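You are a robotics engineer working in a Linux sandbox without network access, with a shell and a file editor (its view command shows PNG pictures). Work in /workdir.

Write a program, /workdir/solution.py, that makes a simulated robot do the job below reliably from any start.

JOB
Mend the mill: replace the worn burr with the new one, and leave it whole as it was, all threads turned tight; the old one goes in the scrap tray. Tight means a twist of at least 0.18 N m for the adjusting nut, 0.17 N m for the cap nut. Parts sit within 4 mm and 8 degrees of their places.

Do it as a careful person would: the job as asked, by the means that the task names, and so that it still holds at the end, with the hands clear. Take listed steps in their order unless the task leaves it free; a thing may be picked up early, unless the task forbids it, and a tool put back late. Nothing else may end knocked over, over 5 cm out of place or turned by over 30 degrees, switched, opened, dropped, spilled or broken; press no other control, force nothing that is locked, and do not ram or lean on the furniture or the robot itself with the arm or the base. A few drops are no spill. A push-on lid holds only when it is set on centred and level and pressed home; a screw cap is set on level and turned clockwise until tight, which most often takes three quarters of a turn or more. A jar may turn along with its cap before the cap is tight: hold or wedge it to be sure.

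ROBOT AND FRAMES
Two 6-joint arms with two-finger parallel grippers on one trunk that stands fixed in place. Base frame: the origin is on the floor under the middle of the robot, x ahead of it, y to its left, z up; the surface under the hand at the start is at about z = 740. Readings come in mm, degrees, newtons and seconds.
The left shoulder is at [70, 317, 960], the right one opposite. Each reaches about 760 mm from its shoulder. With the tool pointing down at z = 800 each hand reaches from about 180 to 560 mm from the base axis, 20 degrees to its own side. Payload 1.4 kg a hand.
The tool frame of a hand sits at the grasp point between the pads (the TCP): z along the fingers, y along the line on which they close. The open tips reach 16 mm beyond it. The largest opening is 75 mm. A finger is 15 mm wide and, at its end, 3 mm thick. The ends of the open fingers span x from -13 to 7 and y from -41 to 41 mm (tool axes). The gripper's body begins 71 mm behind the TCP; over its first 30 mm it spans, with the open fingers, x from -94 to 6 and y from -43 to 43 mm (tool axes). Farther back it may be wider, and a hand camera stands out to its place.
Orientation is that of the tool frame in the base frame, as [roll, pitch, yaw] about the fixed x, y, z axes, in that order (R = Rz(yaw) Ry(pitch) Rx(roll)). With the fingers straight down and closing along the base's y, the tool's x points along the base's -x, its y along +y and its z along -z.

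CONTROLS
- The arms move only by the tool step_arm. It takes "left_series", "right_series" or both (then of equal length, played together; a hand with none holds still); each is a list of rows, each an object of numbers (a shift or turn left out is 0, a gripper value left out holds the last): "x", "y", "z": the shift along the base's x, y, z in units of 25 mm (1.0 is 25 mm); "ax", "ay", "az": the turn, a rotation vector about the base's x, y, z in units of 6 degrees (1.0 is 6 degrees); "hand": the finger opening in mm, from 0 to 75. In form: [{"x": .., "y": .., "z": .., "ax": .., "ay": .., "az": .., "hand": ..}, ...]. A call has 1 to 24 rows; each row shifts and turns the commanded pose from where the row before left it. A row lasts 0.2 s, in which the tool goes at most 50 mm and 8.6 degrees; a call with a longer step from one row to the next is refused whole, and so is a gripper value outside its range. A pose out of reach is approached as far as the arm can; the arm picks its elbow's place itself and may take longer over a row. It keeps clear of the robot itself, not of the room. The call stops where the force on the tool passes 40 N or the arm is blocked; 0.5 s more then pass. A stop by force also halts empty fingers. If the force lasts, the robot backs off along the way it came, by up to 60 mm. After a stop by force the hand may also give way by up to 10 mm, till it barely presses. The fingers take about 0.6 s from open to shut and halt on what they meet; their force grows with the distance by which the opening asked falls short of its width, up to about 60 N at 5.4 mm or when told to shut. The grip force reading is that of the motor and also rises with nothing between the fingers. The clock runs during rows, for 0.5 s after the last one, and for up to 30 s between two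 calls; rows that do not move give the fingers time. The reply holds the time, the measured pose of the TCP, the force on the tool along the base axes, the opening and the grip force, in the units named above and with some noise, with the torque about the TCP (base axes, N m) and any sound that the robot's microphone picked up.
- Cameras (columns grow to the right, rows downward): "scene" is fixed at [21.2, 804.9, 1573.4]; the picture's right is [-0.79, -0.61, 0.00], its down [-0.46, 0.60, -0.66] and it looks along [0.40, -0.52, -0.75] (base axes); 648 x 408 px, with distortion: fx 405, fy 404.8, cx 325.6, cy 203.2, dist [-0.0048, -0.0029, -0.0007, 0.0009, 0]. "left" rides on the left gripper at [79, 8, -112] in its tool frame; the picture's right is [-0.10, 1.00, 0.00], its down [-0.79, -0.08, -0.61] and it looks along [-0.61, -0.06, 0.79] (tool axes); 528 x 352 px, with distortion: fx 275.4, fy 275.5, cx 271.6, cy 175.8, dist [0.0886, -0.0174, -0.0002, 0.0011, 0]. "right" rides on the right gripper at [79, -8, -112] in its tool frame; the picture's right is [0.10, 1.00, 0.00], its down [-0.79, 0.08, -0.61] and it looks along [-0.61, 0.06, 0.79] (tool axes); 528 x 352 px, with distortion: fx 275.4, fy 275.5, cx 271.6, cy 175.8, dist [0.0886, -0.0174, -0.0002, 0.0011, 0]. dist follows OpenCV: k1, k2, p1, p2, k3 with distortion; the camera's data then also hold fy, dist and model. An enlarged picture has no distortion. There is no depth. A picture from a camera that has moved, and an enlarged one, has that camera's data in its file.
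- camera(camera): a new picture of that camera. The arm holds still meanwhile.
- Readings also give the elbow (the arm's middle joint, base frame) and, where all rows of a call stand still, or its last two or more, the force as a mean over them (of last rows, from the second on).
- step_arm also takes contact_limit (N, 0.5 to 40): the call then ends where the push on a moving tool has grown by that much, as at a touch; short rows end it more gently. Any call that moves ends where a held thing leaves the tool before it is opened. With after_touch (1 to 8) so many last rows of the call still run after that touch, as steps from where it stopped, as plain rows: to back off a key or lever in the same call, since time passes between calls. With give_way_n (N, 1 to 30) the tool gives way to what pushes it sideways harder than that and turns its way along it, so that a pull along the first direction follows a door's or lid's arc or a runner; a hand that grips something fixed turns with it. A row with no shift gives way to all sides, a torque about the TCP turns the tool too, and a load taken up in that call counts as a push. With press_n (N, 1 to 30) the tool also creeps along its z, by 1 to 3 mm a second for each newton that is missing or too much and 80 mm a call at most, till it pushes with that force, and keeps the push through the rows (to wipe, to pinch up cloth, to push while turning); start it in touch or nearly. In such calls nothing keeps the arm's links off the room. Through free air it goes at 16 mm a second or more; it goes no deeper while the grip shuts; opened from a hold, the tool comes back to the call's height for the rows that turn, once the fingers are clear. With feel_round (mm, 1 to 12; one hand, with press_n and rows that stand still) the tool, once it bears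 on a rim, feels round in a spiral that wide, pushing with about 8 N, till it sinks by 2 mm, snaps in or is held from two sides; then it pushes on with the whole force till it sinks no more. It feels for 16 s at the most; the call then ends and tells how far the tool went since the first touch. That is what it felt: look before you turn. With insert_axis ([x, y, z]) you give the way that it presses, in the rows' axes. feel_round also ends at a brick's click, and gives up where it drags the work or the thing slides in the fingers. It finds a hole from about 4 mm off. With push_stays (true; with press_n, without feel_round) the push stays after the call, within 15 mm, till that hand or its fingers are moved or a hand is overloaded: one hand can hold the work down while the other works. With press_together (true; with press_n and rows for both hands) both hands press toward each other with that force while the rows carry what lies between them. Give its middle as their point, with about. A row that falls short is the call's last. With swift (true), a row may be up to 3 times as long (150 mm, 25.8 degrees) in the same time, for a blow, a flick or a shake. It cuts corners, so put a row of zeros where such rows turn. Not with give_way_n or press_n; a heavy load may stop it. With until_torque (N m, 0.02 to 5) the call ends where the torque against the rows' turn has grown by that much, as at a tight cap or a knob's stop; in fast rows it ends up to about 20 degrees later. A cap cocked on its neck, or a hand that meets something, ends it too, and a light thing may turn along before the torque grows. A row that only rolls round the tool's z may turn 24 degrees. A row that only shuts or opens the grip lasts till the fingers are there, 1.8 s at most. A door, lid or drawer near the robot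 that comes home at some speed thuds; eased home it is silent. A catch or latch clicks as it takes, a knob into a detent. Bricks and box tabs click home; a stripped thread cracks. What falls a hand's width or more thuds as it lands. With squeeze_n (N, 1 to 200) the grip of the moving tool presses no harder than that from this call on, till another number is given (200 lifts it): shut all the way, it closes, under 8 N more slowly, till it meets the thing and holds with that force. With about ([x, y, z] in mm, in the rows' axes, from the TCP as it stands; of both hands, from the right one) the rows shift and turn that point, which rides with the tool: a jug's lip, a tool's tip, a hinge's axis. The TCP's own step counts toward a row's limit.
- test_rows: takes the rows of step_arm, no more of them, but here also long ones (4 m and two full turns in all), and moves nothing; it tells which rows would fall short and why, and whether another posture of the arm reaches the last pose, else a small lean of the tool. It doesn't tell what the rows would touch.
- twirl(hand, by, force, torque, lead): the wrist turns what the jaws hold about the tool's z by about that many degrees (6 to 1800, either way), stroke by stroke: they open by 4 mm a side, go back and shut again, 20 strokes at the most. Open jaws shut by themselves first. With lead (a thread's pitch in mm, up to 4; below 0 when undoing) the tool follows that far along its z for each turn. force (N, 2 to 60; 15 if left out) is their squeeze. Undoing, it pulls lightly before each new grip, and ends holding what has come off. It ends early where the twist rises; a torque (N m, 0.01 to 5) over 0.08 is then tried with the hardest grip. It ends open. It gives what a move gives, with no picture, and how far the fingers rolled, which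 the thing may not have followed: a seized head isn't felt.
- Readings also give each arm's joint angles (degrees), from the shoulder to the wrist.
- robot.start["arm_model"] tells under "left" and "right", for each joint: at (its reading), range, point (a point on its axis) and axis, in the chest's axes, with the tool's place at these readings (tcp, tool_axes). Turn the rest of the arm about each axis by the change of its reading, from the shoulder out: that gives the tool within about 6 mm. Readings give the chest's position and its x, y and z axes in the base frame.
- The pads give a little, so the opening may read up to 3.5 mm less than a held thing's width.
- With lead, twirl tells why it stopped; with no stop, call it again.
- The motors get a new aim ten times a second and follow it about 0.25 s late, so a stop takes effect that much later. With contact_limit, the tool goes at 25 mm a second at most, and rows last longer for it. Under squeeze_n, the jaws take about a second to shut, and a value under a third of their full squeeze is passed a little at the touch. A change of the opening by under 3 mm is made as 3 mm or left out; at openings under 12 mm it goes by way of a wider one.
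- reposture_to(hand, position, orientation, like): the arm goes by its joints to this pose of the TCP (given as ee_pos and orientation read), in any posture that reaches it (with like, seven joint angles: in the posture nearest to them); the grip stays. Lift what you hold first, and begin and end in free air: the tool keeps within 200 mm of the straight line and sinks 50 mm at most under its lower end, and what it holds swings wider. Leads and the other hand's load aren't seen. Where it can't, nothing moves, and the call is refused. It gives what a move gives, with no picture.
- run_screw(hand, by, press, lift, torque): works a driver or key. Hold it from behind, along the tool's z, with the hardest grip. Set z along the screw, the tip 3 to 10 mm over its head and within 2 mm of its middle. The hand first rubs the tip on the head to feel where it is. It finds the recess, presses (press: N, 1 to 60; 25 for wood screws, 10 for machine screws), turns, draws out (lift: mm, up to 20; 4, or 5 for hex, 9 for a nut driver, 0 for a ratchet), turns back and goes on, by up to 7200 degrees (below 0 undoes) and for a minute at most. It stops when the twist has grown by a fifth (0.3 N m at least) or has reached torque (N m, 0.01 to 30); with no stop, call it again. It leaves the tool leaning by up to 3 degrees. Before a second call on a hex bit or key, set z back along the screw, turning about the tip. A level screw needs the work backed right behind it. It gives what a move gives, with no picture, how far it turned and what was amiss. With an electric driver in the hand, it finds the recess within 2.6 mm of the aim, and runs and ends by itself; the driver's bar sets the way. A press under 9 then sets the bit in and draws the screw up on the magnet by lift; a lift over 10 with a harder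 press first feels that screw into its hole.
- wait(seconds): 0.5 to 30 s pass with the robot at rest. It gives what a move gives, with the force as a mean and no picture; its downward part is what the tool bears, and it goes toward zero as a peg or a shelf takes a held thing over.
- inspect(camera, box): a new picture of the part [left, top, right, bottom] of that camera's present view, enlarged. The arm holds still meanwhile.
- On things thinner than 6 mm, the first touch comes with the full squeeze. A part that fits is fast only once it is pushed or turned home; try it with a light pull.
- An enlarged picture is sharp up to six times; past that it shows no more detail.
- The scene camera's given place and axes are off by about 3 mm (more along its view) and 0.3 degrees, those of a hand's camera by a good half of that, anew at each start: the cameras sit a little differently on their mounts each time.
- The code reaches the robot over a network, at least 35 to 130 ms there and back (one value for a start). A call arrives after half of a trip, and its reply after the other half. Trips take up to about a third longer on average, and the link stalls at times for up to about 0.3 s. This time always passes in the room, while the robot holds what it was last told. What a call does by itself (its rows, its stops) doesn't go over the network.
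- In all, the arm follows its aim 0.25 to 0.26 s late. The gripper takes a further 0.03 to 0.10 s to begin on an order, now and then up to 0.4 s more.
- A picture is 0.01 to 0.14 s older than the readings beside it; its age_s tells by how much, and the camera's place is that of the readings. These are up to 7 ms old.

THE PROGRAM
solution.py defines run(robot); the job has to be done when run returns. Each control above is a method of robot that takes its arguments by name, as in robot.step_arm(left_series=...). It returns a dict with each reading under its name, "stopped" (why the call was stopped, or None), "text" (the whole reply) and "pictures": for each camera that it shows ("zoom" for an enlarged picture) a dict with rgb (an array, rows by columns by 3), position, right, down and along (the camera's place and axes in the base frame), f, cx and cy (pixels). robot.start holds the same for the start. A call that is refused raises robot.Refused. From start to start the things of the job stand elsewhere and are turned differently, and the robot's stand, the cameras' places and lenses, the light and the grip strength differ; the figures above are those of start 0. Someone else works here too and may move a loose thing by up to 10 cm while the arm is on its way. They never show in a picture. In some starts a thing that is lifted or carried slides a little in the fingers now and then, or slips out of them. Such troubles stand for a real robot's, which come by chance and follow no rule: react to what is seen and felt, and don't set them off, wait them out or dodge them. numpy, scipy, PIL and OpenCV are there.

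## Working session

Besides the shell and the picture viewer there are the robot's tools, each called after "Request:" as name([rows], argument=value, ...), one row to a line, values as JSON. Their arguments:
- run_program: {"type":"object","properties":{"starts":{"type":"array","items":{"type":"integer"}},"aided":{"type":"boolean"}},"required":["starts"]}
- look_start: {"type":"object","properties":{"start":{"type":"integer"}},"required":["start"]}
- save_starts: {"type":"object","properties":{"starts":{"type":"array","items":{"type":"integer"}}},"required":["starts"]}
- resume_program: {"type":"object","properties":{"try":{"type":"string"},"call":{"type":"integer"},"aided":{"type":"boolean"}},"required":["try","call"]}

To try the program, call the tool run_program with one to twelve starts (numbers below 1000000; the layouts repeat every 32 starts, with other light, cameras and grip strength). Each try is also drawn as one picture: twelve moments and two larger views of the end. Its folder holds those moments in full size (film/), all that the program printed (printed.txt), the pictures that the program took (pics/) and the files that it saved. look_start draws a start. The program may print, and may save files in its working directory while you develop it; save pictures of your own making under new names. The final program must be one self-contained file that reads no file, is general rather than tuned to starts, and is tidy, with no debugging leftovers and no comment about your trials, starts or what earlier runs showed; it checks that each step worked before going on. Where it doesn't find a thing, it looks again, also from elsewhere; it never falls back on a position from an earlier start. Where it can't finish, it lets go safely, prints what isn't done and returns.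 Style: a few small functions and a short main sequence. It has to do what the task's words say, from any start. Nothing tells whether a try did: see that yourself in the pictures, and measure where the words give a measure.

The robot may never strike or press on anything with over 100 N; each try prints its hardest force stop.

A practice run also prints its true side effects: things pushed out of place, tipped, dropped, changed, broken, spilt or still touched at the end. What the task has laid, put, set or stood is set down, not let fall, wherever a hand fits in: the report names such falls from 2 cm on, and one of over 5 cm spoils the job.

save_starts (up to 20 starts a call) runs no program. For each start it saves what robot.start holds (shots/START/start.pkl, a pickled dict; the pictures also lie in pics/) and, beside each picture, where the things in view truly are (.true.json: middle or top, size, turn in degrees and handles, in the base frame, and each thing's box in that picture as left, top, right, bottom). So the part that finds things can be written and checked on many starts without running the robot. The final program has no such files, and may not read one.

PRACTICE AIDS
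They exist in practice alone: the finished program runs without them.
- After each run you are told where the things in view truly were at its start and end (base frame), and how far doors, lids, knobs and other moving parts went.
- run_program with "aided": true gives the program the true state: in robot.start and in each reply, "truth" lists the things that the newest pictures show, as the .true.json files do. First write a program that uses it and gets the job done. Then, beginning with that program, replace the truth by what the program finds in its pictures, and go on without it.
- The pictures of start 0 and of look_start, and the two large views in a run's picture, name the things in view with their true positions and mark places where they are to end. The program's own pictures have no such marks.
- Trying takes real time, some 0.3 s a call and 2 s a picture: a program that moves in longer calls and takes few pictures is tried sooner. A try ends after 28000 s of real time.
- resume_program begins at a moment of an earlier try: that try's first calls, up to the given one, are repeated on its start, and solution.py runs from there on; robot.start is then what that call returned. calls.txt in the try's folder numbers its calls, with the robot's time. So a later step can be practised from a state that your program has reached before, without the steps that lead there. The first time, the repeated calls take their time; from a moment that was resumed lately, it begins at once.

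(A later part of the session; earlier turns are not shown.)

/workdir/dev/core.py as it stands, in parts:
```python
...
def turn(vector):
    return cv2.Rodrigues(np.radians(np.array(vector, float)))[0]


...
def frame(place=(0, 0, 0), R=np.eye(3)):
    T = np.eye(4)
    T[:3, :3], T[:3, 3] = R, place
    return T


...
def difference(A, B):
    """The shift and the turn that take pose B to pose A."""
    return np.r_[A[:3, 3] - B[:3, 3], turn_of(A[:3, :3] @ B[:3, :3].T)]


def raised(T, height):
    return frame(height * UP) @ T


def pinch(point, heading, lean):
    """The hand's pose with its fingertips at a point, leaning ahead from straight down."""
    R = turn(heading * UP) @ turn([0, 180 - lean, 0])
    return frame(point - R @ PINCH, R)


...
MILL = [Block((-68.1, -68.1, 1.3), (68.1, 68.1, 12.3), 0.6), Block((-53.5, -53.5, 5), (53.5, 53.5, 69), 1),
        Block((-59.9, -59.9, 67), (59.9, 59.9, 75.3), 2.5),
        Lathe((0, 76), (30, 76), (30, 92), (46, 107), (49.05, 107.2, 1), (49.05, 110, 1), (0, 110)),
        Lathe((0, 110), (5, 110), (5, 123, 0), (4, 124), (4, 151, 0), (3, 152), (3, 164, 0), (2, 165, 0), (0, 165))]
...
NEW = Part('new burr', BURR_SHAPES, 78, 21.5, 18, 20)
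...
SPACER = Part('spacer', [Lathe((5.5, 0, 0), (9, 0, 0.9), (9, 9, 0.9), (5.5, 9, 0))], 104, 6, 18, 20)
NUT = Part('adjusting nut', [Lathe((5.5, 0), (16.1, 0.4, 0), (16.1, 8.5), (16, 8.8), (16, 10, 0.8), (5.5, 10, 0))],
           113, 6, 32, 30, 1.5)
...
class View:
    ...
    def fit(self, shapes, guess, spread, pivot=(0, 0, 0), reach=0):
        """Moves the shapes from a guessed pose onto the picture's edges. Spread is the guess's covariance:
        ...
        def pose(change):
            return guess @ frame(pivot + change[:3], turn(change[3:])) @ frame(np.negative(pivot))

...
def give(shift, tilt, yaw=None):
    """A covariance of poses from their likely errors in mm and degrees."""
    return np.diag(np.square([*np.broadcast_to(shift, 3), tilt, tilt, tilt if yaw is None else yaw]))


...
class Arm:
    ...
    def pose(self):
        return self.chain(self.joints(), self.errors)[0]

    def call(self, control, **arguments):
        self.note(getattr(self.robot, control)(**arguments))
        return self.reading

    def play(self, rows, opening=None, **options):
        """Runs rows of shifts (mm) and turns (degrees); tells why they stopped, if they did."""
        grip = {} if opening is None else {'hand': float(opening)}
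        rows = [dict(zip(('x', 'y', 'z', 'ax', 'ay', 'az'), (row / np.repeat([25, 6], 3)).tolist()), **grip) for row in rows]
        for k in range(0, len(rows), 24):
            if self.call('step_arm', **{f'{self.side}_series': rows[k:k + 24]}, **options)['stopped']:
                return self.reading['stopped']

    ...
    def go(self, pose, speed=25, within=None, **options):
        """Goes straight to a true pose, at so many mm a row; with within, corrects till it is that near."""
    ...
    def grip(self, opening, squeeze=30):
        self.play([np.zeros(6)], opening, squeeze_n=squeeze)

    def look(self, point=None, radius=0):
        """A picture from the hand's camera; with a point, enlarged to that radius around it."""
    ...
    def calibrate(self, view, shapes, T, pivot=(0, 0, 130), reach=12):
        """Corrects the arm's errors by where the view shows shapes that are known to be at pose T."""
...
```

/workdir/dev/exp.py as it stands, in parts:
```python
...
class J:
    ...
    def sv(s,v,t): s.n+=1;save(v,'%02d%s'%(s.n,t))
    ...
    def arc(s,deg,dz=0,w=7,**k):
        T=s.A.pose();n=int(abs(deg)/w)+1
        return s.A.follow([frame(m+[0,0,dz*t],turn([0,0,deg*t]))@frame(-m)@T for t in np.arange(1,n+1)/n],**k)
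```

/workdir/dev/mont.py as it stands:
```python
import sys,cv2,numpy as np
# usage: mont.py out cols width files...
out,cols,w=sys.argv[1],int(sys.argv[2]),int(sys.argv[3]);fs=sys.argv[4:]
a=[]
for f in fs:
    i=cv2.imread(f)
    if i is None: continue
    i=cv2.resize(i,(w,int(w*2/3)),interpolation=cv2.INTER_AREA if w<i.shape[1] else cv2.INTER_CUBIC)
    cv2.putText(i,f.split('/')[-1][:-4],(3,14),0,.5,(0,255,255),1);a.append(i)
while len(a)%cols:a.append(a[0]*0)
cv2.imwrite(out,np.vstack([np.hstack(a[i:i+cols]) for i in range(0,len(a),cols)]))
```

```bash
cd /workdir; cat > /tmp/fr.py <<'E'
import numpy as np
np.set_printoptions(precision=2,suppress=True,linewidth=220)
L=np.load('runs/017_start14/fr.npy')
for k in list(range(0,40))+list(range(70,90)):
    c,a,b,d=L[k]
    dc=c-L[k-1,0] if k else c*0
    print(k,'dcmd',dc,'err',a-c,'creep1',b-a,'creep2',d-b)
E
python3 /tmp/fr.py; cat runs/017_start14/calls.txt | tail -5; cat shots/14/pics/000_scene.true.json | head -80
```

```text
0 dcmd [ 0.  0.  0.  0.  0. -0.] err [ 0.14 -0.06  0.15 -0.15  0.23  0.02] creep1 [-0.01  0.02 -0.05  0.03 -0.   -0.  ] creep2 [-0.05  0.17 -0.27 -0.02 -0.07 -0.24]
1 dcmd [-0.33  0.72 -1.27  0.9  -0.32 -0.88] err [ 0.24  0.4  -0.69 -0.08  0.42  0.1 ] creep1 [-0.    0.02 -0.03  0.01 -0.   -0.  ] creep2 [ 0.   -0.   -0.02  0.02  0.   -0.  ]
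2 dcmd [ 0.26 -0.29  0.29 -0.18  0.15  0.12] err [ 0.02  0.68 -1.11  0.24  0.28  0.01] creep1 [-0.    0.02 -0.05  0.03 -0.   -0.  ] creep2 [0. 0. 0. 0. 0. 0.]
3 dcmd [ 0.21 -0.43  0.53 -0.48  0.32  0.01] err [-0.18  1.19 -1.58  0.68  0.01 -0.19] creep1 [ 0.08 -0.11  0.13 -0.13 -0.01 -0.02] creep2 [ 0.01 -0.05  0.36 -0.33 -0.05 -0.18]
4 dcmd [ 0.04  0.55 -0.75  0.85 -0.21 -0.05] err [-0.07  0.51 -0.72  0.05  0.21 -0.19] creep1 [0. 0. 0. 0. 0. 0.] creep2 [-0.    0.02 -0.05  0.03 -0.   -0.  ]
5 dcmd [-0.74  0.05 -0.4  -1.2  -0.05 -0.39] err [ 0.31  0.62 -0.75  0.09  0.02 -0.14] creep1 [-0.07 -0.01  0.01 -0.    0.01  0.03] creep2 [0. 0. 0. 0. 0. 0.]
6 dcmd [ 0.95 -0.37  1.42 -1.48  0.48  0.9 ] err [-0.28  0.86 -0.74  0.3  -0.32 -0.6 ] creep1 [-0.01 -0.01  0.01 -0.   -0.   -0.01] creep2 [ 0.21 -0.11  0.1  -0.09  0.33  0.1 ]
7 dcmd [ 0.15  0.15 -0.43  0.83  0.16 -0.02] err [-0.21  0.73 -0.39 -0.27 -0.15 -0.47] creep1 [ 0.   -0.   -0.02  0.02  0.    0.  ] creep2 [-0.  0. -0.  0.  0. -0.]
8 dcmd [-0.14  0.09 -0.23  0.45 -0.27  0.09] err [-0.22  0.68 -0.2  -0.42  0.01 -0.61] creep1 [ 0.08 -0.01 -0.03  0.04 -0.01 -0.02] creep2 [-0.01 -0.07  0.09 -0.11 -0.   -0.01]
9 dcmd [-0.11 -0.63  0.87 -0.48 -0.16  0.12] err [-0.2   1.   -0.93  0.06  0.1  -0.62] creep1 [ 0.07 -0.15 -0.02  0.06 -0.14 -0.12] creep2 [ 0.01 -0.02  0.05 -0.03  0.    0.  ]
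10 dcmd [-0.25 -0.23  0.1   0.27 -0.4   0.32] err [ 0.04  1.08 -1.04 -0.04  0.15 -0.75] creep1 [0. 0. 0. 0. 0. 0.] creep2 [0. 0. 0. 0. 0. 0.]
11 dcmd [ 0.11 -0.94  1.18 -0.16  0.54 -1.33] err [-0.07  1.06 -1.13  0.03 -0.28 -0.38] creep1 [ 0.    0.1  -0.13  0.13  0.03  0.1 ] creep2 [ 0.01 -0.02  0.03 -0.01  0.    0.  ]
12 dcmd [ 0.11  0.12 -0.11 -0.05  0.08  0.2 ] err [-0.17  1.03 -1.12  0.2  -0.32 -0.47] creep1 [0. 0. 0. 0. 0. 0.] creep2 [ 0.08 -0.02 -0.11  0.22  0.2  -0.02]
13 dcmd [ 0.04  0.52 -0.57  0.33  0.06  0.41] err [-0.06  0.49 -0.56  0.13 -0.15 -0.45] creep1 [-0.02  0.01 -0.04  0.02 -0.01 -0.02] creep2 [-0.01  0.02 -0.05  0.03 -0.   -0.  ]
14 dcmd [ 0.62 -0.9   1.77 -2.15  1.47  0.24] err [-0.33  1.03 -1.32  0.72 -0.53 -0.63] creep1 [ 0.01  0.01 -0.01  0.    0.    0.01] creep2 [ 0.01 -0.02  0.05 -0.03  0.    0.  ]
15 dcmd [-0.02 -0.02  0.2   0.33 -0.05  0.36] err [-0.    0.91 -1.25  0.39 -0.02 -0.5 ] creep1 [-0.   -0.09  0.14 -0.14 -0.   -0.  ] creep2 [-0.03  0.04  0.    0.06  0.02  0.07]
16 dcmd [-0.39  0.7  -0.91  0.66 -0.73 -0.14] err [ 0.12  0.31 -0.52  0.12  0.2  -0.43] creep1 [ 0.   -0.   -0.02  0.02  0.   -0.  ] creep2 [-0.   -0.09  0.14 -0.14 -0.   -0.  ]
17 dcmd [-0.06  0.24 -0.54  0.49 -0.23 -0.05] err [ 0.02  0.41 -0.69  0.11  0.04 -0.34] creep1 [ 0.04 -0.09  0.1  -0.1   0.11  0.04] creep2 [-0.02  0.01 -0.02  0.   -0.01 -0.02]
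18 dcmd [ 0.14  0.13 -0.29  0.16  0.07 -0.17] err [ 0.01  0.47 -0.84  0.19  0.05 -0.24] creep1 [-0.08  0.01  0.01 -0.02  0.01  0.02] creep2 [ 0.01  0.03 -0.04  0.01  0.    0.01]
19 dcmd [ 0.03  0.89 -0.75 -0.19  0.07 -0.01] err [-0.04 -0.07 -0.12 -0.04  0.   -0.15] creep1 [0. 0. 0. 0. 0. 0.] creep2 [-0.  0. -0.  0. -0. -0.]
20 dcmd [-0.15 -0.3   0.44 -0.02 -0.18 -0.23] err [ 0.02  0.36 -0.66  0.23  0.18 -0.29] creep1 [ 0.03 -0.    0.03 -0.02  0.01  0.03] creep2 [0. 0. 0. 0. 0. 0.]
21 dcmd [-0.43 -0.02  0.79  0.15 -1.42  0.1 ] err [ 0.21  0.37 -0.99  0.05  0.39 -0.43] creep1 [-0.01 -0.01  0.03 -0.03 -0.   -0.01] creep2 [-0.08  0.01 -0.   -0.   -0.29  0.02]
22 dcmd [-0.03 -0.01 -0.25  0.2   0.16  0.1 ] err [ 0.14  0.54 -1.06  0.31 -0.01 -0.35] creep1 [-0.06  0.09 -0.1   0.11 -0.02 -0.06] creep2 [0. 0. 0. 0. 0. 0.]
23 dcmd [-0.03  0.49  0.07 -1.1  -0.04  1.43] err [ 0.05  0.17 -0.88  0.32  0.06 -0.64] creep1 [-0.01 -0.01 -0.01  0.02 -0.1  -0.01] creep2 [ 0.   -0.02  0.05 -0.03  0.    0.  ]
24 dcmd [ 0.07 -0.24  0.6  -0.05  0.08 -0.29] err [-0.06  0.37 -0.89  0.23 -0.13 -0.39] creep1 [ 0.   -0.02  0.05 -0.03  0.    0.  ] creep2 [ 0.01  0.07  0.17 -0.14  0.    0.01]
25 dcmd [ 0.07  0.02 -0.63  0.7   0.39 -0.3 ] err [ 0.07  0.48 -0.25 -0.1  -0.05 -0.18] creep1 [-0.06 -0.01 -0.01  0.02  0.01  0.04] creep2 [ 0.01  0.03 -0.06  0.03  0.    0.01]
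26 dcmd [ 0.03 -0.1  -0.25  0.32 -0.09 -0.58] err [-0.17  0.55 -0.65  0.11 -0.18 -0.38] creep1 [ 0.   -0.   -0.02  0.02  0.    0.  ] creep2 [ 0.01  0.05 -0.08  0.13  0.    0.01]
27 dcmd [ 1.18  0.53 -1.58  1.82  1.26  1.05] err [-0.22  0.46 -0.72 -0.07 -0.24 -0.72] creep1 [ 0.01  0.01 -0.03  0.03  0.    0.01] creep2 [-0.06  0.01 -0.04  0.03 -0.12 -0.06]
28 dcmd [-0.92 -1.17  1.27 -0.71 -0.62 -0.76] err [ 0.33  0.99 -0.96  0.14  0.3  -0.22] creep1 [-0.17 -0.15  0.19  0.04 -0.04 -0.16] creep2 [0. 0. 0. 0. 0. 0.]
29 dcmd [ 0.28 -0.43  0.29 -0.59  0.56  0.14] err [-0.01  1.04 -1.    0.36 -0.17 -0.43] creep1 [-0.    0.    0.02 -0.02 -0.    0.  ] creep2 [ 0.01 -0.02  0.03 -0.01  0.    0.  ]
30 dcmd [-0.11 -0.18  0.34 -0.15 -0.02  0.14] err [-0.01  1.08 -1.13  0.43 -0.19 -0.68] creep1 [ 0.03  0.02  0.04 -0.06  0.01  0.03] creep2 [ 0.03 -0.34  0.24 -0.08 -0.04  0.22]
31 dcmd [ 0.09 -1.5   2.78 -2.    0.6   1.41] err [-0.17  0.85 -0.84  0.21 -0.4  -0.81] creep1 [ 0.    0.08 -0.04  0.07 -0.    0.  ] creep2 [-0.01 -0.03  0.04 -0.01 -0.   -0.01]
32 dcmd [-0.06  0.21 -0.55  0.48 -0.54 -0.52] err [-0.14  0.68 -0.44  0.22  0.01 -0.4 ] creep1 [ 0.04  0.   -0.02  0.02  0.11  0.04] creep2 [-0.01  0.02 -0.03  0.01 -0.   -0.01]
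33 dcmd [ 0.27 -0.31  0.54 -0.02 -0.43 -0.12] err [-0.41  0.7  -0.65  0.08 -0.12 -0.48] creep1 [ 0.08 -0.01 -0.01  0.01  0.09 -0.02] creep2 [ 0.1   0.   -0.03  0.03  0.03  0.09]
34 dcmd [-0.23  0.7  -0.93  0.18 -0.37 -0.69] err [ 0.01  0.25 -0.76  0.34  0.24 -0.47] creep1 [-0.1   0.07 -0.09  0.02  0.    0.  ] creep2 [0. 0. 0. 0. 0. 0.]
35 dcmd [ 0.2   0.1  -0.31  0.32  0.04 -0.46] err [-0.2   0.23 -0.57  0.04  0.24 -0.22] creep1 [-0.    0.    0.02 -0.02 -0.    0.  ] creep2 [0. 0. 0. 0. 0. 0.]
36 dcmd [-0.15  0.45 -0.39  0.05  0.06 -0.19] err [-0.23  0.38 -0.79  0.36  0.04 -0.48] creep1 [ 0.   -0.   -0.02  0.02  0.    0.  ] creep2 [ 0.11  0.04  0.   -0.04  0.1   0.01]
37 dcmd [-0.02  0.31 -0.23  0.06  0.18 -0.15] err [-0.21 -0.   -0.45  0.16 -0.07 -0.42] creep1 [ 0.    0.09 -0.13  0.14  0.    0.  ] creep2 [0. 0. 0. 0. 0. 0.]
38 dcmd [-0.13  0.45 -0.84  0.45 -0.16  0.15] err [-0.16 -0.31  0.18 -0.23  0.06 -0.66] creep1 [ 0.01  0.01 -0.03  0.03  0.    0.01] creep2 [ 0.04  0.45 -0.59  0.44  0.02  0.04]
39 dcmd [-0.07  0.35 -0.4   0.22 -0.07  0.02] err [-0.14  0.1  -0.38  0.04  0.12 -0.72] creep1 [ 0.   -0.   -0.02  0.02  0.   -0.  ] creep2 [ 0.03 -0.01 -0.01  0.02  0.01  0.03]
70 dcmd [ 0.1  -0.06 -0.28  0.56 -0.11  0.44] err [-0.06  0.67 -0.97  0.3   0.06 -0.61] creep1 [-0.12 -0.01  0.05 -0.04 -0.1  -0.02] creep2 [0. 0. 0. 0. 0. 0.]
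71 dcmd [-0.52  1.05 -1.01 -0.06 -0.12 -0.73] err [ 0.14  0.55 -1.12  0.36  0.14  0.  ] creep1 [-0.  0. -0.  0. -0.  0.] creep2 [-0.    0.02 -0.03  0.01 -0.   -0.  ]
72 dcmd [ 0.1  -0.66  0.7  -0.19 -0.46 -0.21] err [-0.02  1.05 -1.19  0.38  0.21 -0.14] creep1 [ 0.    0.09 -0.13  0.13 -0.02 -0.1 ] creep2 [-0.1  -0.2   0.25 -0.15 -0.23 -0.09]
73 dcmd [ 0.27 -0.16  0.02 -0.22  0.62  0.04] err [-0.21  1.15 -1.27  0.68 -0.27 -0.39] creep1 [-0.    0.02 -0.03  0.01 -0.   -0.  ] creep2 [-0.   -0.   -0.02  0.02  0.   -0.  ]
74 dcmd [ 0.18 -0.11  0.14  0.19  0.28  0.41] err [-0.38  1.29 -1.49  0.55 -0.55 -0.79] creep1 [0. 0. 0. 0. 0. 0.] creep2 [-0.    0.02 -0.03  0.01 -0.   -0.  ]
75 dcmd [ 0.25  0.18  0.17  0.05 -0.16  0.48] err [-0.49  0.95 -1.12  0.16 -0.34 -0.74] creep1 [0. 0. 0. 0. 0. 0.] creep2 [-0.02 -0.03  0.09 -0.05 -0.11 -0.02]
76 dcmd [-0.53 -0.4  -0.06  0.01 -1.88  0.05] err [-0.13  1.19 -0.98  0.18  0.31 -0.57] creep1 [ 0.03  0.01 -0.04  0.03  0.01  0.03] creep2 [ 0.   -0.   -0.02  0.02  0.   -0.  ]
77 dcmd [-0.02  2.66 -2.68  0.58 -1.05 -0.43] err [-0.04  0.67 -0.85  0.11  0.43 -0.26] creep1 [-0.01 -0.01 -0.03  0.04 -0.   -0.01] creep2 [-0.   -0.1   0.15 -0.15 -0.   -0.  ]
78 dcmd [-0.13 -0.97  1.13 -0.54  0.36  0.48] err [-0.07  1.34 -1.6   0.69 -0.12 -0.71] creep1 [ 0.02 -0.01  0.04 -0.03  0.01  0.02] creep2 [-0.01 -0.29  0.5  -0.2   0.05  0.18]
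79 dcmd [ 0.29 -0.64  0.48  0.39  0.45 -0.14] err [-0.21  1.26 -1.47  0.39 -0.23 -0.42] creep1 [-0.01 -0.01  0.01 -0.   -0.   -0.01] creep2 [0. 0. 0. 0. 0. 0.]
80 dcmd [ 0.09  0.05  0.16  0.11  0.46 -0.05] err [-0.25  0.78 -0.87  0.15 -0.37 -0.32] creep1 [ 0.   -0.02  0.03 -0.01  0.    0.  ] creep2 [ 0.    0.09 -0.14  0.14 -0.02 -0.1 ]
81 dcmd [ 0.14 -0.27  0.64 -0.63  0.14  0.13] err [-0.46  0.98 -1.01  0.55 -0.55 -0.62] creep1 [ 0.06 -0.01  0.02 -0.01  0.12  0.06] creep2 [ 0.06 -0.16  0.13 -0.07  0.31  0.06]
82 dcmd [-0.04  0.4  -0.3   0.44  0.3   0.35] err [-0.3   0.43 -0.77  0.31 -0.06 -0.65] creep1 [-0.05  0.03 -0.01 -0.01  0.01  0.05] creep2 [-0.   -0.   -0.02  0.02  0.   -0.  ]
83 dcmd [-0.2  -0.53  1.43 -0.94  0.91  0.46] err [-0.1   0.96 -1.46  0.84 -0.15 -0.63] creep1 [-0.    0.    0.02 -0.02 -0.    0.  ] creep2 [ 0.   -0.02  0.03 -0.01  0.    0.  ]
84 dcmd [ 0.32 -0.3   0.05 -0.02  0.19 -0.05] err [-0.41  1.15 -1.33  0.69 -0.33 -0.56] creep1 [0. 0. 0. 0. 0. 0.] creep2 [ 0.15 -0.3   0.58 -0.48  0.29 -0.05]
85 dcmd [ 0.06 -0.48  0.18  0.26 -0.   -0.12] err [-0.29  0.74 -0.81  0.03 -0.01 -0.37] creep1 [ 0.15 -0.02 -0.    0.13  0.01  0.05] creep2 [ 0.01  0.01 -0.01  0.    0.    0.01]
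86 dcmd [ 0.64  1.19 -2.64  2.33  0.47 -0.03] err [-0.4  -0.2  -0.11 -0.31 -0.2  -0.42] creep1 [-0.01 -0.01  0.03 -0.03 -0.   -0.01] creep2 [ 0.01  0.03 -0.04  0.01  0.    0.01]
87 dcmd [-0.74 -0.75  1.05 -0.69 -0.78  0.05] err [ 0.02  0.71 -0.84  0.1   0.05 -0.57] creep1 [-0.    0.    0.02 -0.02 -0.    0.  ] creep2 [ 0.06  0.03 -0.05  0.12  0.12  0.06]
88 dcmd [-0.13 -0.53  0.83 -0.89 -0.28 -0.37] err [ 0.02  1.01 -1.26  0.6   0.13 -0.23] creep1 [0. 0. 0. 0. 0. 0.] creep2 [0. 0. 0. 0. 0. 0.]
89 dcmd [-0.   -0.05  0.49 -0.54  0.64 -0.83] err [-0.18  0.92 -1.28  0.65 -0.33 -0.18] creep1 [ 0.01  0.01 -0.03  0.03  0.    0.01] creep2 [-0.01 -0.01  0.01 -0.   -0.   -0.01]
1545 1675.6 s wait
1546 1677.0 s step_arm
1547 1678.3 s step_arm
1548 1679.4 s wait
1549 1681.5 s wait
{"time_s": 0.0, "things": [{"name": "coffee mill", "centre": [427.0, 182.0, 822.0], "size": [136.0, 136.0, 165.0], "yaw": -64.0, "tilt": 0, "foot_top_z": [740.0, 905.0], "box": [206, 203, 283, 282]}, {"name": "grounds drawer", "centre": [412.0, 175.0, 772.0], "size": [82.0, 112.0, 36.0], "yaw": -64.0, "tilt": 0, "foot_top_z": [754.0, 790.0], "box": [240, 245, 270, 270]}, {"name": "burr", "centre": [417.0, 31.0, 753.0], "size": [30.0, 30.0, 26.0], "yaw": -149.0, "tilt": 0, "foot_top_z": [740.0, 766.0], "box": [300, 231, 312, 243]}, {"name": "copper hopper cover", "centre": [427.0, 182.0, 865.0], "size": [98.0, 98.0, 31.0], "yaw": -64.0, "tilt": 0, "foot_top_z": [850.0, 881.0], "box": [217, 210, 260, 250]}, {"name": "crank handle", "centre": [446.0, 142.0, 901.0], "size": [109.0, 26.0, 41.0], "yaw": -64.0, "tilt": 0, "foot_top_z": [881.0, 922.0], "box": [234, 192, 273, 229]}, {"name": "cap nut", "centre": [427.0, 182.0, 903.0], "size": [24.0, 24.0, 20.0], "yaw": -64.0, "tilt": 0, "foot_top_z": [893.0, 912.0],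 "box": [230, 215, 241, 228]}, {"name": "scrap", "top": [524.0, -142.0, 744.0], "size": [124.0, 94.0], "yaw": 93.0}, {"name": "scrap tray", "centre": [524.0, -142.0, 751.0], "size": [130.0, 100.0, 22.0], "yaw": 93.0, "tilt": 0, "foot_top_z": [740.0, 762.0], "box": [335, 162, 393, 208]}, {"name": "leaflet", "centre": [731.0, -34.0, 873.0], "size": [420.0, 193.0, 265.0], "yaw": -83.0, "tilt": 0, "foot_top_z": [740.0, 1005.0], "box": [209, 25, 392, 178]}]}
```

View /workdir/start0/pics/000_scene.png

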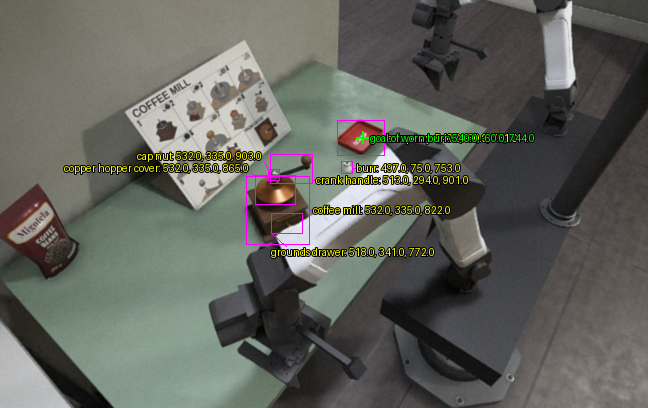

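```bash
cd /workdir; cat > solution.py <<'E'
import sys;sys.path.insert(0,'/workdir/dev')
from exp import *
def run(robot):
    j=J(robot);A=j.A;robot=j.robot
    j.stack=[NEW,SPACER]
    A.grip(44)
    z=121.0
    P=NUT
    for k in range(26):
        A.go(pinch(m+[0,0,z+P.hold],y0+50,15),within=1.0,opening=P.width+10)
        if k%6==0:
            j.P=None
            v=A.look(m+[0,0,120],55);v.screens.append((P.shapes,raised(M,z)));f=A.calibrate(v,MILL,M)
            g=v.fit(P.shapes,raised(M,z),give([.3,.3,3],.3,.01),(0,0,5),reach=10);print('mill',f.quality,f.change,'nut',g.quality,g.pose[:3,3]-m,z);j.sv(v,'n')
            A.go(pinch(m+[0,0,z+P.hold],y0+50,15),within=1.0,opening=P.width+10)
        A.grip(0,30);t0=A['wrist_torque'];T0=A.pose()
        st=j.arc(-100,-100/360*1.5,w=7,until_torque=0.2)
        d=difference(A.pose(),T0);z+=d[5]/360*1.5
        print(k,'turned',d[5],'z',z,t0,A['wrist_torque'],A['contact_force'],A['gripper_width'],'#',robot.n,robot.tr('adjusting nut'),robot.tr('coffee mill'))
        if st:
            print(robot.last['text'])
            for i in range(3):
                r=A.call('wait',seconds=.5);print(A['wrist_torque'])
            if z<114.5: break
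        A.grip(P.width+10)
    v=A.look(m+[0,0,120],55);j.sv(v,'end');print(robot.tr('adjusting nut'),robot.tr('coffee mill'))
E
```

```text
(no output)
```

Request:
resume_program(try="016_start14", call=1305, aided=true)

```text
start 14: the program ran to its end; ended at 1590 s after 126 calls; force stops 0; side effects: ml nut is still touched; picture: runs/018_start14/film.png
truly, at the start (base frame, mm): coffee mill middle [427.0, 182.0, 822.0], turned -64.0 degrees; grounds drawer middle [412.0, 175.0, 772.0], turned -64.0 degrees; burr middle [417.0, 31.0, 753.0], turned -149.0 degrees; copper hopper cover middle [427.0, 182.0, 865.0], turned -64.0 degrees; crank handle middle [446.0, 142.0, 901.0], turned -64.0 degrees; cap nut middle [427.0, 182.0, 903.0], turned -64.0 degrees; scrap top [524.0, -142.0, 744.0], turned 93.0 degrees; scrap tray middle [524.0, -142.0, 751.0], turned 93.0 degrees; leaflet middle [731.0, -34.0, 873.0], turned -83.0 degrees
truly, at the end (base frame, mm): coffee mill middle [427.0, 182.0, 822.0], turned -64.0 degrees; grounds drawer middle [413.0, 175.0, 772.0], turned -64.0 degrees; grinding ring middle [427.0, 182.0, 824.0], turned -64.0 degrees; burr middle [427.0, 182.0, 831.0], turned -127.0 degrees; spacer sleeve middle [426.0, 182.0, 848.0], turned -5.0 degrees; copper hopper cover middle [281.0, 436.0, 755.0], turned -16.0 degrees; crank handle middle [454.0, 415.0, 760.0], turned 20.0 degrees; adjusting nut middle [427.0, 182.0, 858.0], turned -57.0 degrees; worn burr middle [304.0, 257.0, 753.0], turned -46.0 degrees; scrap top [524.0, -142.0, 744.0], turned 93.0 degrees; scrap tray middle [524.0, -142.0, 751.0], turned 93.0 degrees; leaflet middle [731.0, -34.0, 873.0], turned -83.0 degrees
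 [-7.9  2.  -0.2] 30.4 # 95 ([427.0, 182.0, 860.0], 70.0, 0, [855.0, 865.0]) ([427.0, 182.0, 822.0], -64.0, 0, [740.0, 905.0])
16 turned -99.5161370018021 z 113.94491322505453 [-0.06 -0.04  0.03] [ 0.08 -0.1   0.1 ] [-0.2 -0.9  1.1] 30.8 # 99 ([427.0, 182.0, 859.0], -29.0, 0, [854.0, 864.0]) ([427.0, 182.0, 822.0], -64.0, 0, [740.0, 905.0])
17 turned -99.85179446953897 z 113.52886408143145 [-0.03  0.04  0.03] [ 0.03 -0.15  0.1 ] [-4.8  1.9 -0.1] 31.2 # 104 ([427.0, 182.0, 859.0], -128.0, 0, [854.0, 864.0]) ([427.0, 182.0, 822.0], -64.0, 0, [740.0, 905.0])
mill 0.9326241134751773 [ 0.21  0.06  0.38  0.04 -0.01  0.03] nut 0.7857142857142857 [  0.08   0.05 113.96] 113.52886408143145
18 turned -99.55415859969823 z 113.11405508726604 [-0.04  0.05  0.  ] [0.07 0.05 0.1 ] [ 2.5 -1.6  0.9] 30.6 # 112 ([427.0, 182.0, 859.0], 131.0, 0, [854.0, 864.0]) ([427.0, 182.0, 822.0], -64.0, 0, [740.0, 905.0])
19 turned -99.45137548463828 z 112.69967435608005 [-0.09  0.01 -0.03] [0.01 0.06 0.06] [-2.5  0.6 -0.5] 30.6 # 117 ([427.0, 182.0, 858.0], 32.0, 0, [853.0, 863.0]) ([427.0, 182.0, 822.0], -64.0, 0, [740.0, 905.0])
   STOP stopped in row 15 (left hand): the torque grew by the amount asked; the commanded pose is now the measured one
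20 turned -90.59742921090034 z 112.3221850677013 [-0.16  0.03 -0.09] [ 0.03  0.01 -0.05] [ 0.6 -0.4  0.8] 31.0 # 122 ([427.0, 182.0, 858.0], -57.0, 0, [853.0, 863.0]) ([427.0, 182.0, 822.0], -64.0, 0, [740.0, 905.0])
time: 1586.7
left_ee_pos: [428.1, 180.6, 871.5]
left_orientation: [175.8, 13.0, 118.9]
left_contact_force: [0.6, -0.4, 0.8]
left_wrist_torque: [0.03, 0.01, -0.05]
left_gripper_width: 31.0
left_finger_force: 27.3
left_joint angles: [19.9, 24.5, 0.0, 98.9, 44.0, 84.8, -40.1]
left_elbow: [182.0, 256.0, 1199.9]
right_ee_pos: [399.2, -297.9, 884.2]
right_orientation: [179.8, 0.6, -179.5]
right_contact_force: [0.1, 1.0, -0.2]
right_wrist_torque: [0.07, -0.01, 0.02]
right_gripper_width: 75.0
right_finger_force: 0.1
right_joint angles: [0.3, 26.7, 0.0, 93.4, 59.3, 89.8, -0.2]
right_elbow: [199.0, -299.1, 1195.9]
left joints allow a turn about the tool's z of: [80.0, -160.0]
chest position: [-0.1, -0.0, 959.9]
chest axes: [[1.0, 0.0, 0.0], [0.0, 1.0, 0.0], [0.0, 0.0, 1.0]]
stopped in row 15 (left hand): the torque grew by the amount asked; the commanded pose is now the measured one
[ 0.    0.02 -0.07]
[ 0.   -0.04 -0.04]
[ 0.    0.01 -0.09]
([427.0, 182.0, 858.0], -57.0, 0, [853.0, 863.0]) ([427.0, 182.0, 822.0], -64.0, 0, [740.0, 905.0])
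```

```bash
cd /workdir; cat runs/018_start14/printed.txt | head -30; ls runs/018_start14; tail -3 runs/018_start14/calls.txt; cat runs/018_start14/*.txt | grep -i -n "went\|joint " | head
```

```text
mill 0.9083969465648855 [ 0.69 -1.52 -0.03  0.    0.09 -0.12] nut 0.8345864661654135 [ -0.     0.03 121.47] 121.0
0 turned -99.24151040031349 z 120.58649370666537 [-0.06  0.02 -0.02] [ 0.06 -0.18  0.1 ] [-1.6 -0.4  0. ] 30.6 # 10 ([427.0, 182.0, 866.0], 125.0, 0, [861.0, 871.0]) ([427.0, 182.0, 822.0], -64.0, 0, [740.0, 905.0])
1 turned -99.58411798321956 z 120.17155988173528 [-0.02  0.    0.  ] [ 0.04 -0.18  0.11] [-4.7  0.2  0.1] 31.0 # 17 ([427.0, 182.0, 866.0], 26.0, 0, [861.0, 871.0]) ([427.0, 182.0, 822.0], -64.0, 0, [740.0, 905.0])
2 turned -99.51926942058887 z 119.75689625914949 [-0.03  0.04 -0.02] [ 0.05 -0.04  0.11] [ 1.6 -1.   0.1] 30.8 # 22 ([427.0, 182.0, 865.0], -74.0, 0, [860.0, 870.0]) ([427.0, 182.0, 822.0], -64.0, 0, [740.0, 905.0])
3 turned -99.54172095668734 z 119.34213908849662 [-0.06 -0.03  0.05] [0.01 0.03 0.12] [ 2.9 -1.1  2.1] 30.4 # 27 ([427.0, 182.0, 865.0], -174.0, 0, [860.0, 870.0]) ([427.0, 182.0, 822.0], -64.0, 0, [740.0, 905.0])
4 turned -99.2960633967509 z 118.92840549101017 [ 0.    0.   -0.07] [ 0.17 -0.24  0.09] [ 1.8 -1.7 -0.3] 31.0 # 32 ([427.0, 182.0, 864.0], 87.0, 0, [859.0, 870.0]) ([427.0, 182.0, 822.0], -64.0, 0, [740.0, 905.0])
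5 turned -99.4921016877019 z 118.51385506731141 [0.08 0.1  0.01] [-0.01 -0.03  0.11] [-3.4  0.4  0.4] 30.8 # 37 ([427.0, 182.0, 864.0], -13.0, 0, [859.0, 869.0]) ([427.0, 182.0, 822.0], -64.0, 0, [740.0, 905.0])
mill 0.9178571428571428 [-0.73  0.73  0.23 -0.05 -0.07  0.16] nut 0.7941176470588235 [  0.12   0.02 118.92] 118.51385506731141
6 turned -99.78574290919778 z 118.09808113852309 [ 0.03 -0.11  0.02] [ 0.19 -0.12  0.12] [-7.4  0.4 -0.6] 30.4 # 47 ([427.0, 182.0, 864.0], -112.0, 0, [859.0, 869.0]) ([427.0, 182.0, 822.0], -64.0, 0, [740.0, 905.0])
7 turned -99.58491442564268 z 117.6831439950829 [-0.16 -0.02 -0.08] [ 0.   -0.08  0.08] [-7.9  2.1 -0.2] 30.8 # 54 ([427.0, 182.0, 863.0], 148.0, 0, [858.0, 868.0]) ([427.0, 182.0, 822.0], -64.0, 0, [740.0, 905.0])
8 turned -99.87255371324824 z 117.26700835461104 [-0.03  0.04 -0.06] [ 0.07 -0.17  0.06] [-5.7  0.1  0.3] 30.8 # 59 ([427.0, 182.0, 863.0], 48.0, 0, [858.0, 868.0]) ([427.0, 182.0, 822.0], -64.0, 0, [740.0, 905.0])
9 turned -99.80325341729811 z 116.8511614653723 [-0.21 -0.11  0.  ] [-0.01 -0.25  0.08] [-7.   2.   0.5] 30.4 # 64 ([427.0, 182.0, 862.0], -52.0, 0, [857.0, 867.0]) ([427.0, 182.0, 822.0], -64.0, 0, [740.0, 905.0])
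10 turned -99.6769893623736 z 116.4358406763624 [-0.13 -0.16 -0.02] [ 0.07 -0.11  0.1 ] [-7.4  1.4  0.4] 30.8 # 69 ([427.0, 182.0, 862.0], -151.0, 0, [857.0, 867.0]) ([427.0, 182.0, 822.0], -64.0, 0, [740.0, 905.0])
11 turned -99.69712629806388 z 116.02043598345381 [-0.01  0.01  0.02] [0.07 0.   0.14] [-1.1 -0.8  1.2] 31.0 # 73 ([427.0, 182.0, 862.0], 109.0, 0, [857.0, 867.0]) ([427.0, 182.0, 822.0], -64.0, 0, [740.0, 905.0])
mill 0.9185185185185185 [ 0.3  -0.44 -0.33 -0.02  0.05 -0.05] nut 0.7829457364341085 [  0.06  -0.   116.47] 116.02043598345381
12 turned -99.51335862375953 z 115.60579698918815 [-0.23 -0.01 -0.01] [-0.03  0.1   0.06] [-3.3  0.7  1. ] 30.4 # 80 ([427.0, 182.0, 861.0], 9.0, 0, [856.0, 866.0]) ([427.0, 182.0, 822.0], -64.0, 0, [740.0, 905.0])
13 turned -99.58861327131596 z 115.190844433891 [-0.09 -0.01  0.01] [ 0.08 -0.02  0.11] [-2.  -0.5  0.1] 30.8 # 85 ([427.0, 182.0, 861.0], -90.0, 0, [856.0, 866.0]) ([427.0, 182.0, 822.0], -64.0, 0, [740.0, 905.0])
14 turned -99.71626239064263 z 114.77536000726333 [ 0.06 -0.01 -0.03] [ 0.09 -0.18  0.1 ] [ 2.5 -0.8  1.1] 31.2 # 90 ([427.0, 182.0, 860.0], 171.0, 0, [855.0, 865.0]) ([427.0, 182.0, 822.0], -64.0, 0, [740.0, 905.0])
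15 turned -99.79109072830624 z 114.35956379589538 [ 0.    0.11 -0.01] [ 0.08 -0.31  0.08] [-7.9  2.  -0.2] 30.4 # 95 ([427.0, 182.0, 860.0], 70.0, 0, [855.0, 865.0]) ([427.0, 182.0, 822.0], -64.0, 0, [740.0, 905.0])
16 turned -99.5161370018021 z 113.94491322505453 [-0.06 -0.04  0.03] [ 0.08 -0.1   0.1 ] [-0.2 -0.9  1.1] 30.8 # 99 ([427.0, 182.0, 859.0], -29.0, 0, [854.0, 864.0]) ([427.0, 182.0, 822.0], -64.0, 0, [740.0, 905.0])
17 turned -99.85179446953897 z 113.52886408143145 [-0.03  0.04  0.03] [ 0.03 -0.15  0.1 ] [-4.8  1.9 -0.1] 31.2 # 104 ([427.0, 182.0, 859.0], -128.0, 0, [854.0, 864.0]) ([427.0, 182.0, 822.0], -64.0, 0, [740.0, 905.0])
mill 0.9326241134751773 [ 0.21  0.06  0.38  0.04 -0.01  0.03] nut 0.7857142857142857 [  0.08   0.05 113.96] 113.52886408143145
18 turned -99.55415859969823 z 113.11405508726604 [-0.04  0.05  0.  ] [0.07 0.05 0.1 ] [ 2.5 -1.6  0.9] 30.6 # 112 ([427.0, 182.0, 859.0], 131.0, 0, [854.0, 864.0]) ([427.0, 182.0, 822.0], -64.0, 0, [740.0, 905.0])
19 turned -99.45137548463828 z 112.69967435608005 [-0.09  0.01 -0.03] [0.01 0.06 0.06] [-2.5  0.6 -0.5] 30.6 # 117 ([427.0, 182.0, 858.0], 32.0, 0, [853.0, 863.0]) ([427.0, 182.0, 822.0], -64.0, 0, [740.0, 905.0])
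   STOP stopped in row 15 (left hand): the torque grew by the amount asked; the commanded pose is now the measured one
20 turned -90.59742921090034 z 112.3221850677013 [-0.16  0.03 -0.09] [ 0.03  0.01 -0.05] [ 0.6 -0.4  0.8] 31.0 # 122 ([427.0, 182.0, 858.0], -57.0, 0, [853.0, 863.0]) ([427.0, 182.0, 822.0], -64.0, 0, [740.0, 905.0])
time: 1586.7
left_ee_pos: [428.1, 180.6, 871.5]
left_orientation: [175.8, 13.0, 118.9]
left_contact_force: [0.6, -0.4, 0.8]
01n.png
02n.png
03n.png
04n.png
05end.png
calls.txt
film
film.png
pics
printed.txt
solution.py
1429 1589.0 s wait
1430 1590.1 s wait
1431 1590.3 s inspect
1465:left_joint angles: [19.9, 24.5, 0.0, 98.9, 44.0, 84.8, -40.1]
1473:right_joint angles: [0.3, 26.7, 0.0, 93.4, 59.3, 89.8, -0.2]
```

```bash
cd /workdir; cat > solution.py <<'E'
import sys;sys.path.insert(0,'/workdir/dev')
from exp import *
def run(robot):
    j=J(robot);A=j.A;robot=j.robot
    A.grip(44)
    z=113.0
    P=NUT
    A.go(pinch(m+[0,0,z+P.hold],y0+40,15),within=1.0,opening=P.width+10)
    A.grip(0,30);T0=A.pose();last=T0;C=A.read
    for k in range(22):
        N=frame(m,turn([0,0,-2]))@frame(-m)@last
        A.play([difference(N,last)]+[np.zeros(6)]*2);last=N
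        d=difference(A.pose(),T0)
        A.look(m+[0,0,120],55) if k%2==0 else None
        print(k,'cmd',-2*(k+1),'turned',d[5].round(1),A['wrist_torque'],A['contact_force'],A['gripper_width'],robot.tr('adjusting nut'),robot.tr('coffee mill'))
    A.grip(44)
    v=A.look(m+[0,0,120],55);j.sv(v,'end');print(robot.tr('adjusting nut'),robot.tr('coffee mill'))
E
```

```text
(no output)
```

Request:
resume_program(try="018_start14", call=1427, aided=true)

```text
start 14: the program ran to its end; ended at 1627 s after 43 calls; force stops 0; side effects: none; picture: runs/019_start14/film.png
truly, at the start (base frame, mm): coffee mill middle [427.0, 182.0, 822.0], turned -64.0 degrees; grounds drawer middle [412.0, 175.0, 772.0], turned -64.0 degrees; burr middle [417.0, 31.0, 753.0], turned -149.0 degrees; copper hopper cover middle [427.0, 182.0, 865.0], turned -64.0 degrees; crank handle middle [446.0, 142.0, 901.0], turned -64.0 degrees; cap nut middle [427.0, 182.0, 903.0], turned -64.0 degrees; scrap top [524.0, -142.0, 744.0], turned 93.0 degrees; scrap tray middle [524.0, -142.0, 751.0], turned 93.0 degrees; leaflet middle [731.0, -34.0, 873.0], turned -83.0 degrees
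truly, at the end (base frame, mm): coffee mill middle [427.0, 182.0, 822.0], turned -64.0 degrees; grounds drawer middle [413.0, 175.0, 772.0], turned -64.0 degrees; grinding ring middle [427.0, 182.0, 824.0], turned -64.0 degrees; burr middle [427.0, 182.0, 831.0], turned -128.0 degrees; spacer sleeve middle [426.0, 182.0, 848.0], turned -8.0 degrees; copper hopper cover middle [281.0, 436.0, 755.0], turned -16.0 degrees; crank handle middle [454.0, 415.0, 760.0], turned 20.0 degrees; adjusting nut middle [427.0, 182.0, 858.0], turned -70.0 degrees; worn burr middle [304.0, 257.0, 753.0], turned -46.0 degrees; scrap top [524.0, -142.0, 744.0], turned 93.0 degrees; scrap tray middle [524.0, -142.0, 751.0], turned 93.0 degrees; leaflet middle [731.0, -34.0, 873.0], turned -83.0 degrees
 1.8] 30.4 ([427.0, 182.0, 858.0], -65.0, 0, [853.0, 863.0]) ([427.0, 182.0, 822.0], -64.0, 0, [740.0, 905.0])
8 cmd -18 turned -15.7 [-0.01  0.02  0.37] [ 1.4 -1.3  2.1] 30.4 ([427.0, 182.0, 858.0], -66.0, 0, [853.0, 863.0]) ([427.0, 182.0, 822.0], -64.0, 0, [740.0, 905.0])
9 cmd -20 turned -17.6 [0.24 0.   0.41] [ 1.3 -2.6  2.1] 30.4 ([427.0, 182.0, 858.0], -67.0, 0, [853.0, 863.0]) ([427.0, 182.0, 822.0], -64.0, 0, [740.0, 905.0])
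10 cmd -22 turned -19.5 [0.04 0.07 0.36] [ 1.  -0.5  1.2] 30.4 ([427.0, 182.0, 858.0], -68.0, 0, [853.0, 863.0]) ([427.0, 182.0, 822.0], -64.0, 0, [740.0, 905.0])
11 cmd -24 turned -21.8 [0.02 0.05 0.37] [-1.6  0.   0.2] 30.8 ([427.0, 182.0, 858.0], -68.0, 0, [853.0, 863.0]) ([427.0, 182.0, 822.0], -64.0, 0, [740.0, 905.0])
12 cmd -26 turned -24.3 [0.06 0.09 0.36] [ 1.  -2.   2.6] 30.8 ([427.0, 182.0, 858.0], -69.0, 0, [853.0, 863.0]) ([427.0, 182.0, 822.0], -64.0, 0, [740.0, 905.0])
13 cmd -28 turned -26.2 [0.08 0.05 0.36] [ 2.4 -1.5  0. ] 30.8 ([427.0, 182.0, 858.0], -69.0, 0, [853.0, 863.0]) ([427.0, 182.0, 822.0], -64.0, 0, [740.0, 905.0])
14 cmd -30 turned -28.3 [0.07 0.11 0.32] [ 1.2 -1.1  1.4] 31.0 ([427.0, 182.0, 858.0], -69.0, 0, [853.0, 863.0]) ([427.0, 182.0, 822.0], -64.0, 0, [740.0, 905.0])
15 cmd -32 turned -30.3 [0.27 0.05 0.36] [ 5.3 -3.9  1.3] 31.2 ([427.0, 182.0, 858.0], -70.0, 0, [853.0, 863.0]) ([427.0, 182.0, 822.0], -64.0, 0, [740.0, 905.0])
16 cmd -34 turned -32.7 [0.03 0.05 0.26] [ 1.5 -1.1  1.6] 31.2 ([427.0, 182.0, 858.0], -70.0, 0, [853.0, 863.0]) ([427.0, 182.0, 822.0], -64.0, 0, [740.0, 905.0])
17 cmd -36 turned -34.8 [0.04 0.06 0.28] [ 1.2 -1.8  1.6] 31.2 ([427.0, 182.0, 858.0], -70.0, 0, [853.0, 863.0]) ([427.0, 182.0, 822.0], -64.0, 0, [740.0, 905.0])
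18 cmd -38 turned -36.8 [0.02 0.   0.2 ] [-1.  -0.1  0.2] 31.0 ([427.0, 182.0, 858.0], -70.0, 0, [853.0, 863.0]) ([427.0, 182.0, 822.0], -64.0, 0, [740.0, 905.0])
19 cmd -40 turned -39.4 [ 0.09 -0.02  0.18] [ 0.2 -0.9 -1.1] 30.8 ([427.0, 182.0, 858.0], -70.0, 0, [853.0, 863.0]) ([427.0, 182.0, 822.0], -64.0, 0, [740.0, 905.0])
20 cmd -42 turned -41.4 [ 0.   -0.01  0.12] [ 0.7 -0.3 -0.4] 30.8 ([427.0, 182.0, 858.0], -70.0, 0, [853.0, 863.0]) ([427.0, 182.0, 822.0], -64.0, 0, [740.0, 905.0])
21 cmd -44 turned -43.7 [0.18 0.01 0.09] [ 2.2 -1.7  1.1] 30.4 ([427.0, 182.0, 858.0], -70.0, 0, [853.0, 863.0]) ([427.0, 182.0, 822.0], -64.0, 0, [740.0, 905.0])
([427.0, 182.0, 858.0], -70.0, 0, [853.0, 863.0]) ([427.0, 182.0, 822.0], -64.0, 0, [740.0, 905.0])
```

```bash
cd /workdir; cat runs/019_start14/printed.txt | cut -c1-130; python3 dev/mont.py /tmp/m.png 3 500 runs/019_start14/pics/*zoom*.png; ls runs/019_start14/pics | head -30
```

```text
0 cmd -2 turned -1.6 [-0.04 -0.01  0.05] [ 0.5 -0.2  0.9] 30.4 ([427.0, 182.0, 858.0], -57.0, 0, [853.0, 863.0]) ([427.0, 182.0, 8
1 cmd -4 turned -2.9 [0.07 0.03 0.17] [ 1.5 -1.5  0.4] 30.4 ([427.0, 182.0, 858.0], -58.0, 0, [853.0, 863.0]) ([427.0, 182.0, 822.
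2 cmd -6 turned -4.7 [-0.05  0.    0.21] [-0.9  0.2  0.8] 30.4 ([427.0, 182.0, 858.0], -59.0, 0, [853.0, 863.0]) ([427.0, 182.0, 8
3 cmd -8 turned -6.4 [-0.08  0.01  0.2 ] [ 0.7 -1.2  1.5] 30.4 ([427.0, 182.0, 858.0], -60.0, 0, [853.0, 863.0]) ([427.0, 182.0, 8
4 cmd -10 turned -8.4 [0.05 0.04 0.25] [ 1.5 -1.4  0.8] 30.4 ([427.0, 182.0, 858.0], -61.0, 0, [853.0, 863.0]) ([427.0, 182.0, 822
5 cmd -12 turned -10.2 [-0.01  0.    0.28] [ 0.7 -1.6  2.2] 30.4 ([427.0, 182.0, 858.0], -63.0, 0, [853.0, 863.0]) ([427.0, 182.0,
6 cmd -14 turned -12.0 [0.08 0.06 0.33] [ 0.6 -0.7  2.4] 30.4 ([427.0, 182.0, 858.0], -64.0, 0, [853.0, 863.0]) ([427.0, 182.0, 82
7 cmd -16 turned -13.9 [0.16 0.09 0.37] [ 2.3 -1.6  1.8] 30.4 ([427.0, 182.0, 858.0], -65.0, 0, [853.0, 863.0]) ([427.0, 182.0, 82
8 cmd -18 turned -15.7 [-0.01  0.02  0.37] [ 1.4 -1.3  2.1] 30.4 ([427.0, 182.0, 858.0], -66.0, 0, [853.0, 863.0]) ([427.0, 182.0,
9 cmd -20 turned -17.6 [0.24 0.   0.41] [ 1.3 -2.6  2.1] 30.4 ([427.0, 182.0, 858.0], -67.0, 0, [853.0, 863.0]) ([427.0, 182.0, 82
10 cmd -22 turned -19.5 [0.04 0.07 0.36] [ 1.  -0.5  1.2] 30.4 ([427.0, 182.0, 858.0], -68.0, 0, [853.0, 863.0]) ([427.0, 182.0, 8
11 cmd -24 turned -21.8 [0.02 0.05 0.37] [-1.6  0.   0.2] 30.8 ([427.0, 182.0, 858.0], -68.0, 0, [853.0, 863.0]) ([427.0, 182.0, 8
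12 cmd -26 turned -24.3 [0.06 0.09 0.36] [ 1.  -2.   2.6] 30.8 ([427.0, 182.0, 858.0], -69.0, 0, [853.0, 863.0]) ([427.0, 182.0, 8
13 cmd -28 turned -26.2 [0.08 0.05 0.36] [ 2.4 -1.5  0. ] 30.8 ([427.0, 182.0, 858.0], -69.0, 0, [853.0, 863.0]) ([427.0, 182.0, 8
14 cmd -30 turned -28.3 [0.07 0.11 0.32] [ 1.2 -1.1  1.4] 31.0 ([427.0, 182.0, 858.0], -69.0, 0, [853.0, 863.0]) ([427.0, 182.0, 8
15 cmd -32 turned -30.3 [0.27 0.05 0.36] [ 5.3 -3.9  1.3] 31.2 ([427.0, 182.0, 858.0], -70.0, 0, [853.0, 863.0]) ([427.0, 182.0, 8
16 cmd -34 turned -32.7 [0.03 0.05 0.26] [ 1.5 -1.1  1.6] 31.2 ([427.0, 182.0, 858.0], -70.0, 0, [853.0, 863.0]) ([427.0, 182.0, 8
17 cmd -36 turned -34.8 [0.04 0.06 0.28] [ 1.2 -1.8  1.6] 31.2 ([427.0, 182.0, 858.0], -70.0, 0, [853.0, 863.0]) ([427.0, 182.0, 8
18 cmd -38 turned -36.8 [0.02 0.   0.2 ] [-1.  -0.1  0.2] 31.0 ([427.0, 182.0, 858.0], -70.0, 0, [853.0, 863.0]) ([427.0, 182.0, 8
19 cmd -40 turned -39.4 [ 0.09 -0.02  0.18] [ 0.2 -0.9 -1.1] 30.8 ([427.0, 182.0, 858.0], -70.0, 0, [853.0, 863.0]) ([427.0, 182.0
20 cmd -42 turned -41.4 [ 0.   -0.01  0.12] [ 0.7 -0.3 -0.4] 30.8 ([427.0, 182.0, 858.0], -70.0, 0, [853.0, 863.0]) ([427.0, 182.0
21 cmd -44 turned -43.7 [0.18 0.01 0.09] [ 2.2 -1.7  1.1] 30.4 ([427.0, 182.0, 858.0], -70.0, 0, [853.0, 863.0]) ([427.0, 182.0, 8
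([427.0, 182.0, 858.0], -70.0, 0, [853.0, 863.0]) ([427.0, 182.0, 822.0], -64.0, 0, [740.0, 905.0])
1517_zoom.json
1517_zoom.png
1520_zoom.json
1520_zoom.png
1523_zoom.json
1523_zoom.png
1526_zoom.json
1526_zoom.png
1529_zoom.json
1529_zoom.png
1532_zoom.json
1532_zoom.png
1535_zoom.json
1535_zoom.png
1538_zoom.json
1538_zoom.png
1541_zoom.json
1541_zoom.png
1544_zoom.json
1544_zoom.png
1547_zoom.json
1547_zoom.png
1550_zoom.json
1550_zoom.png
```

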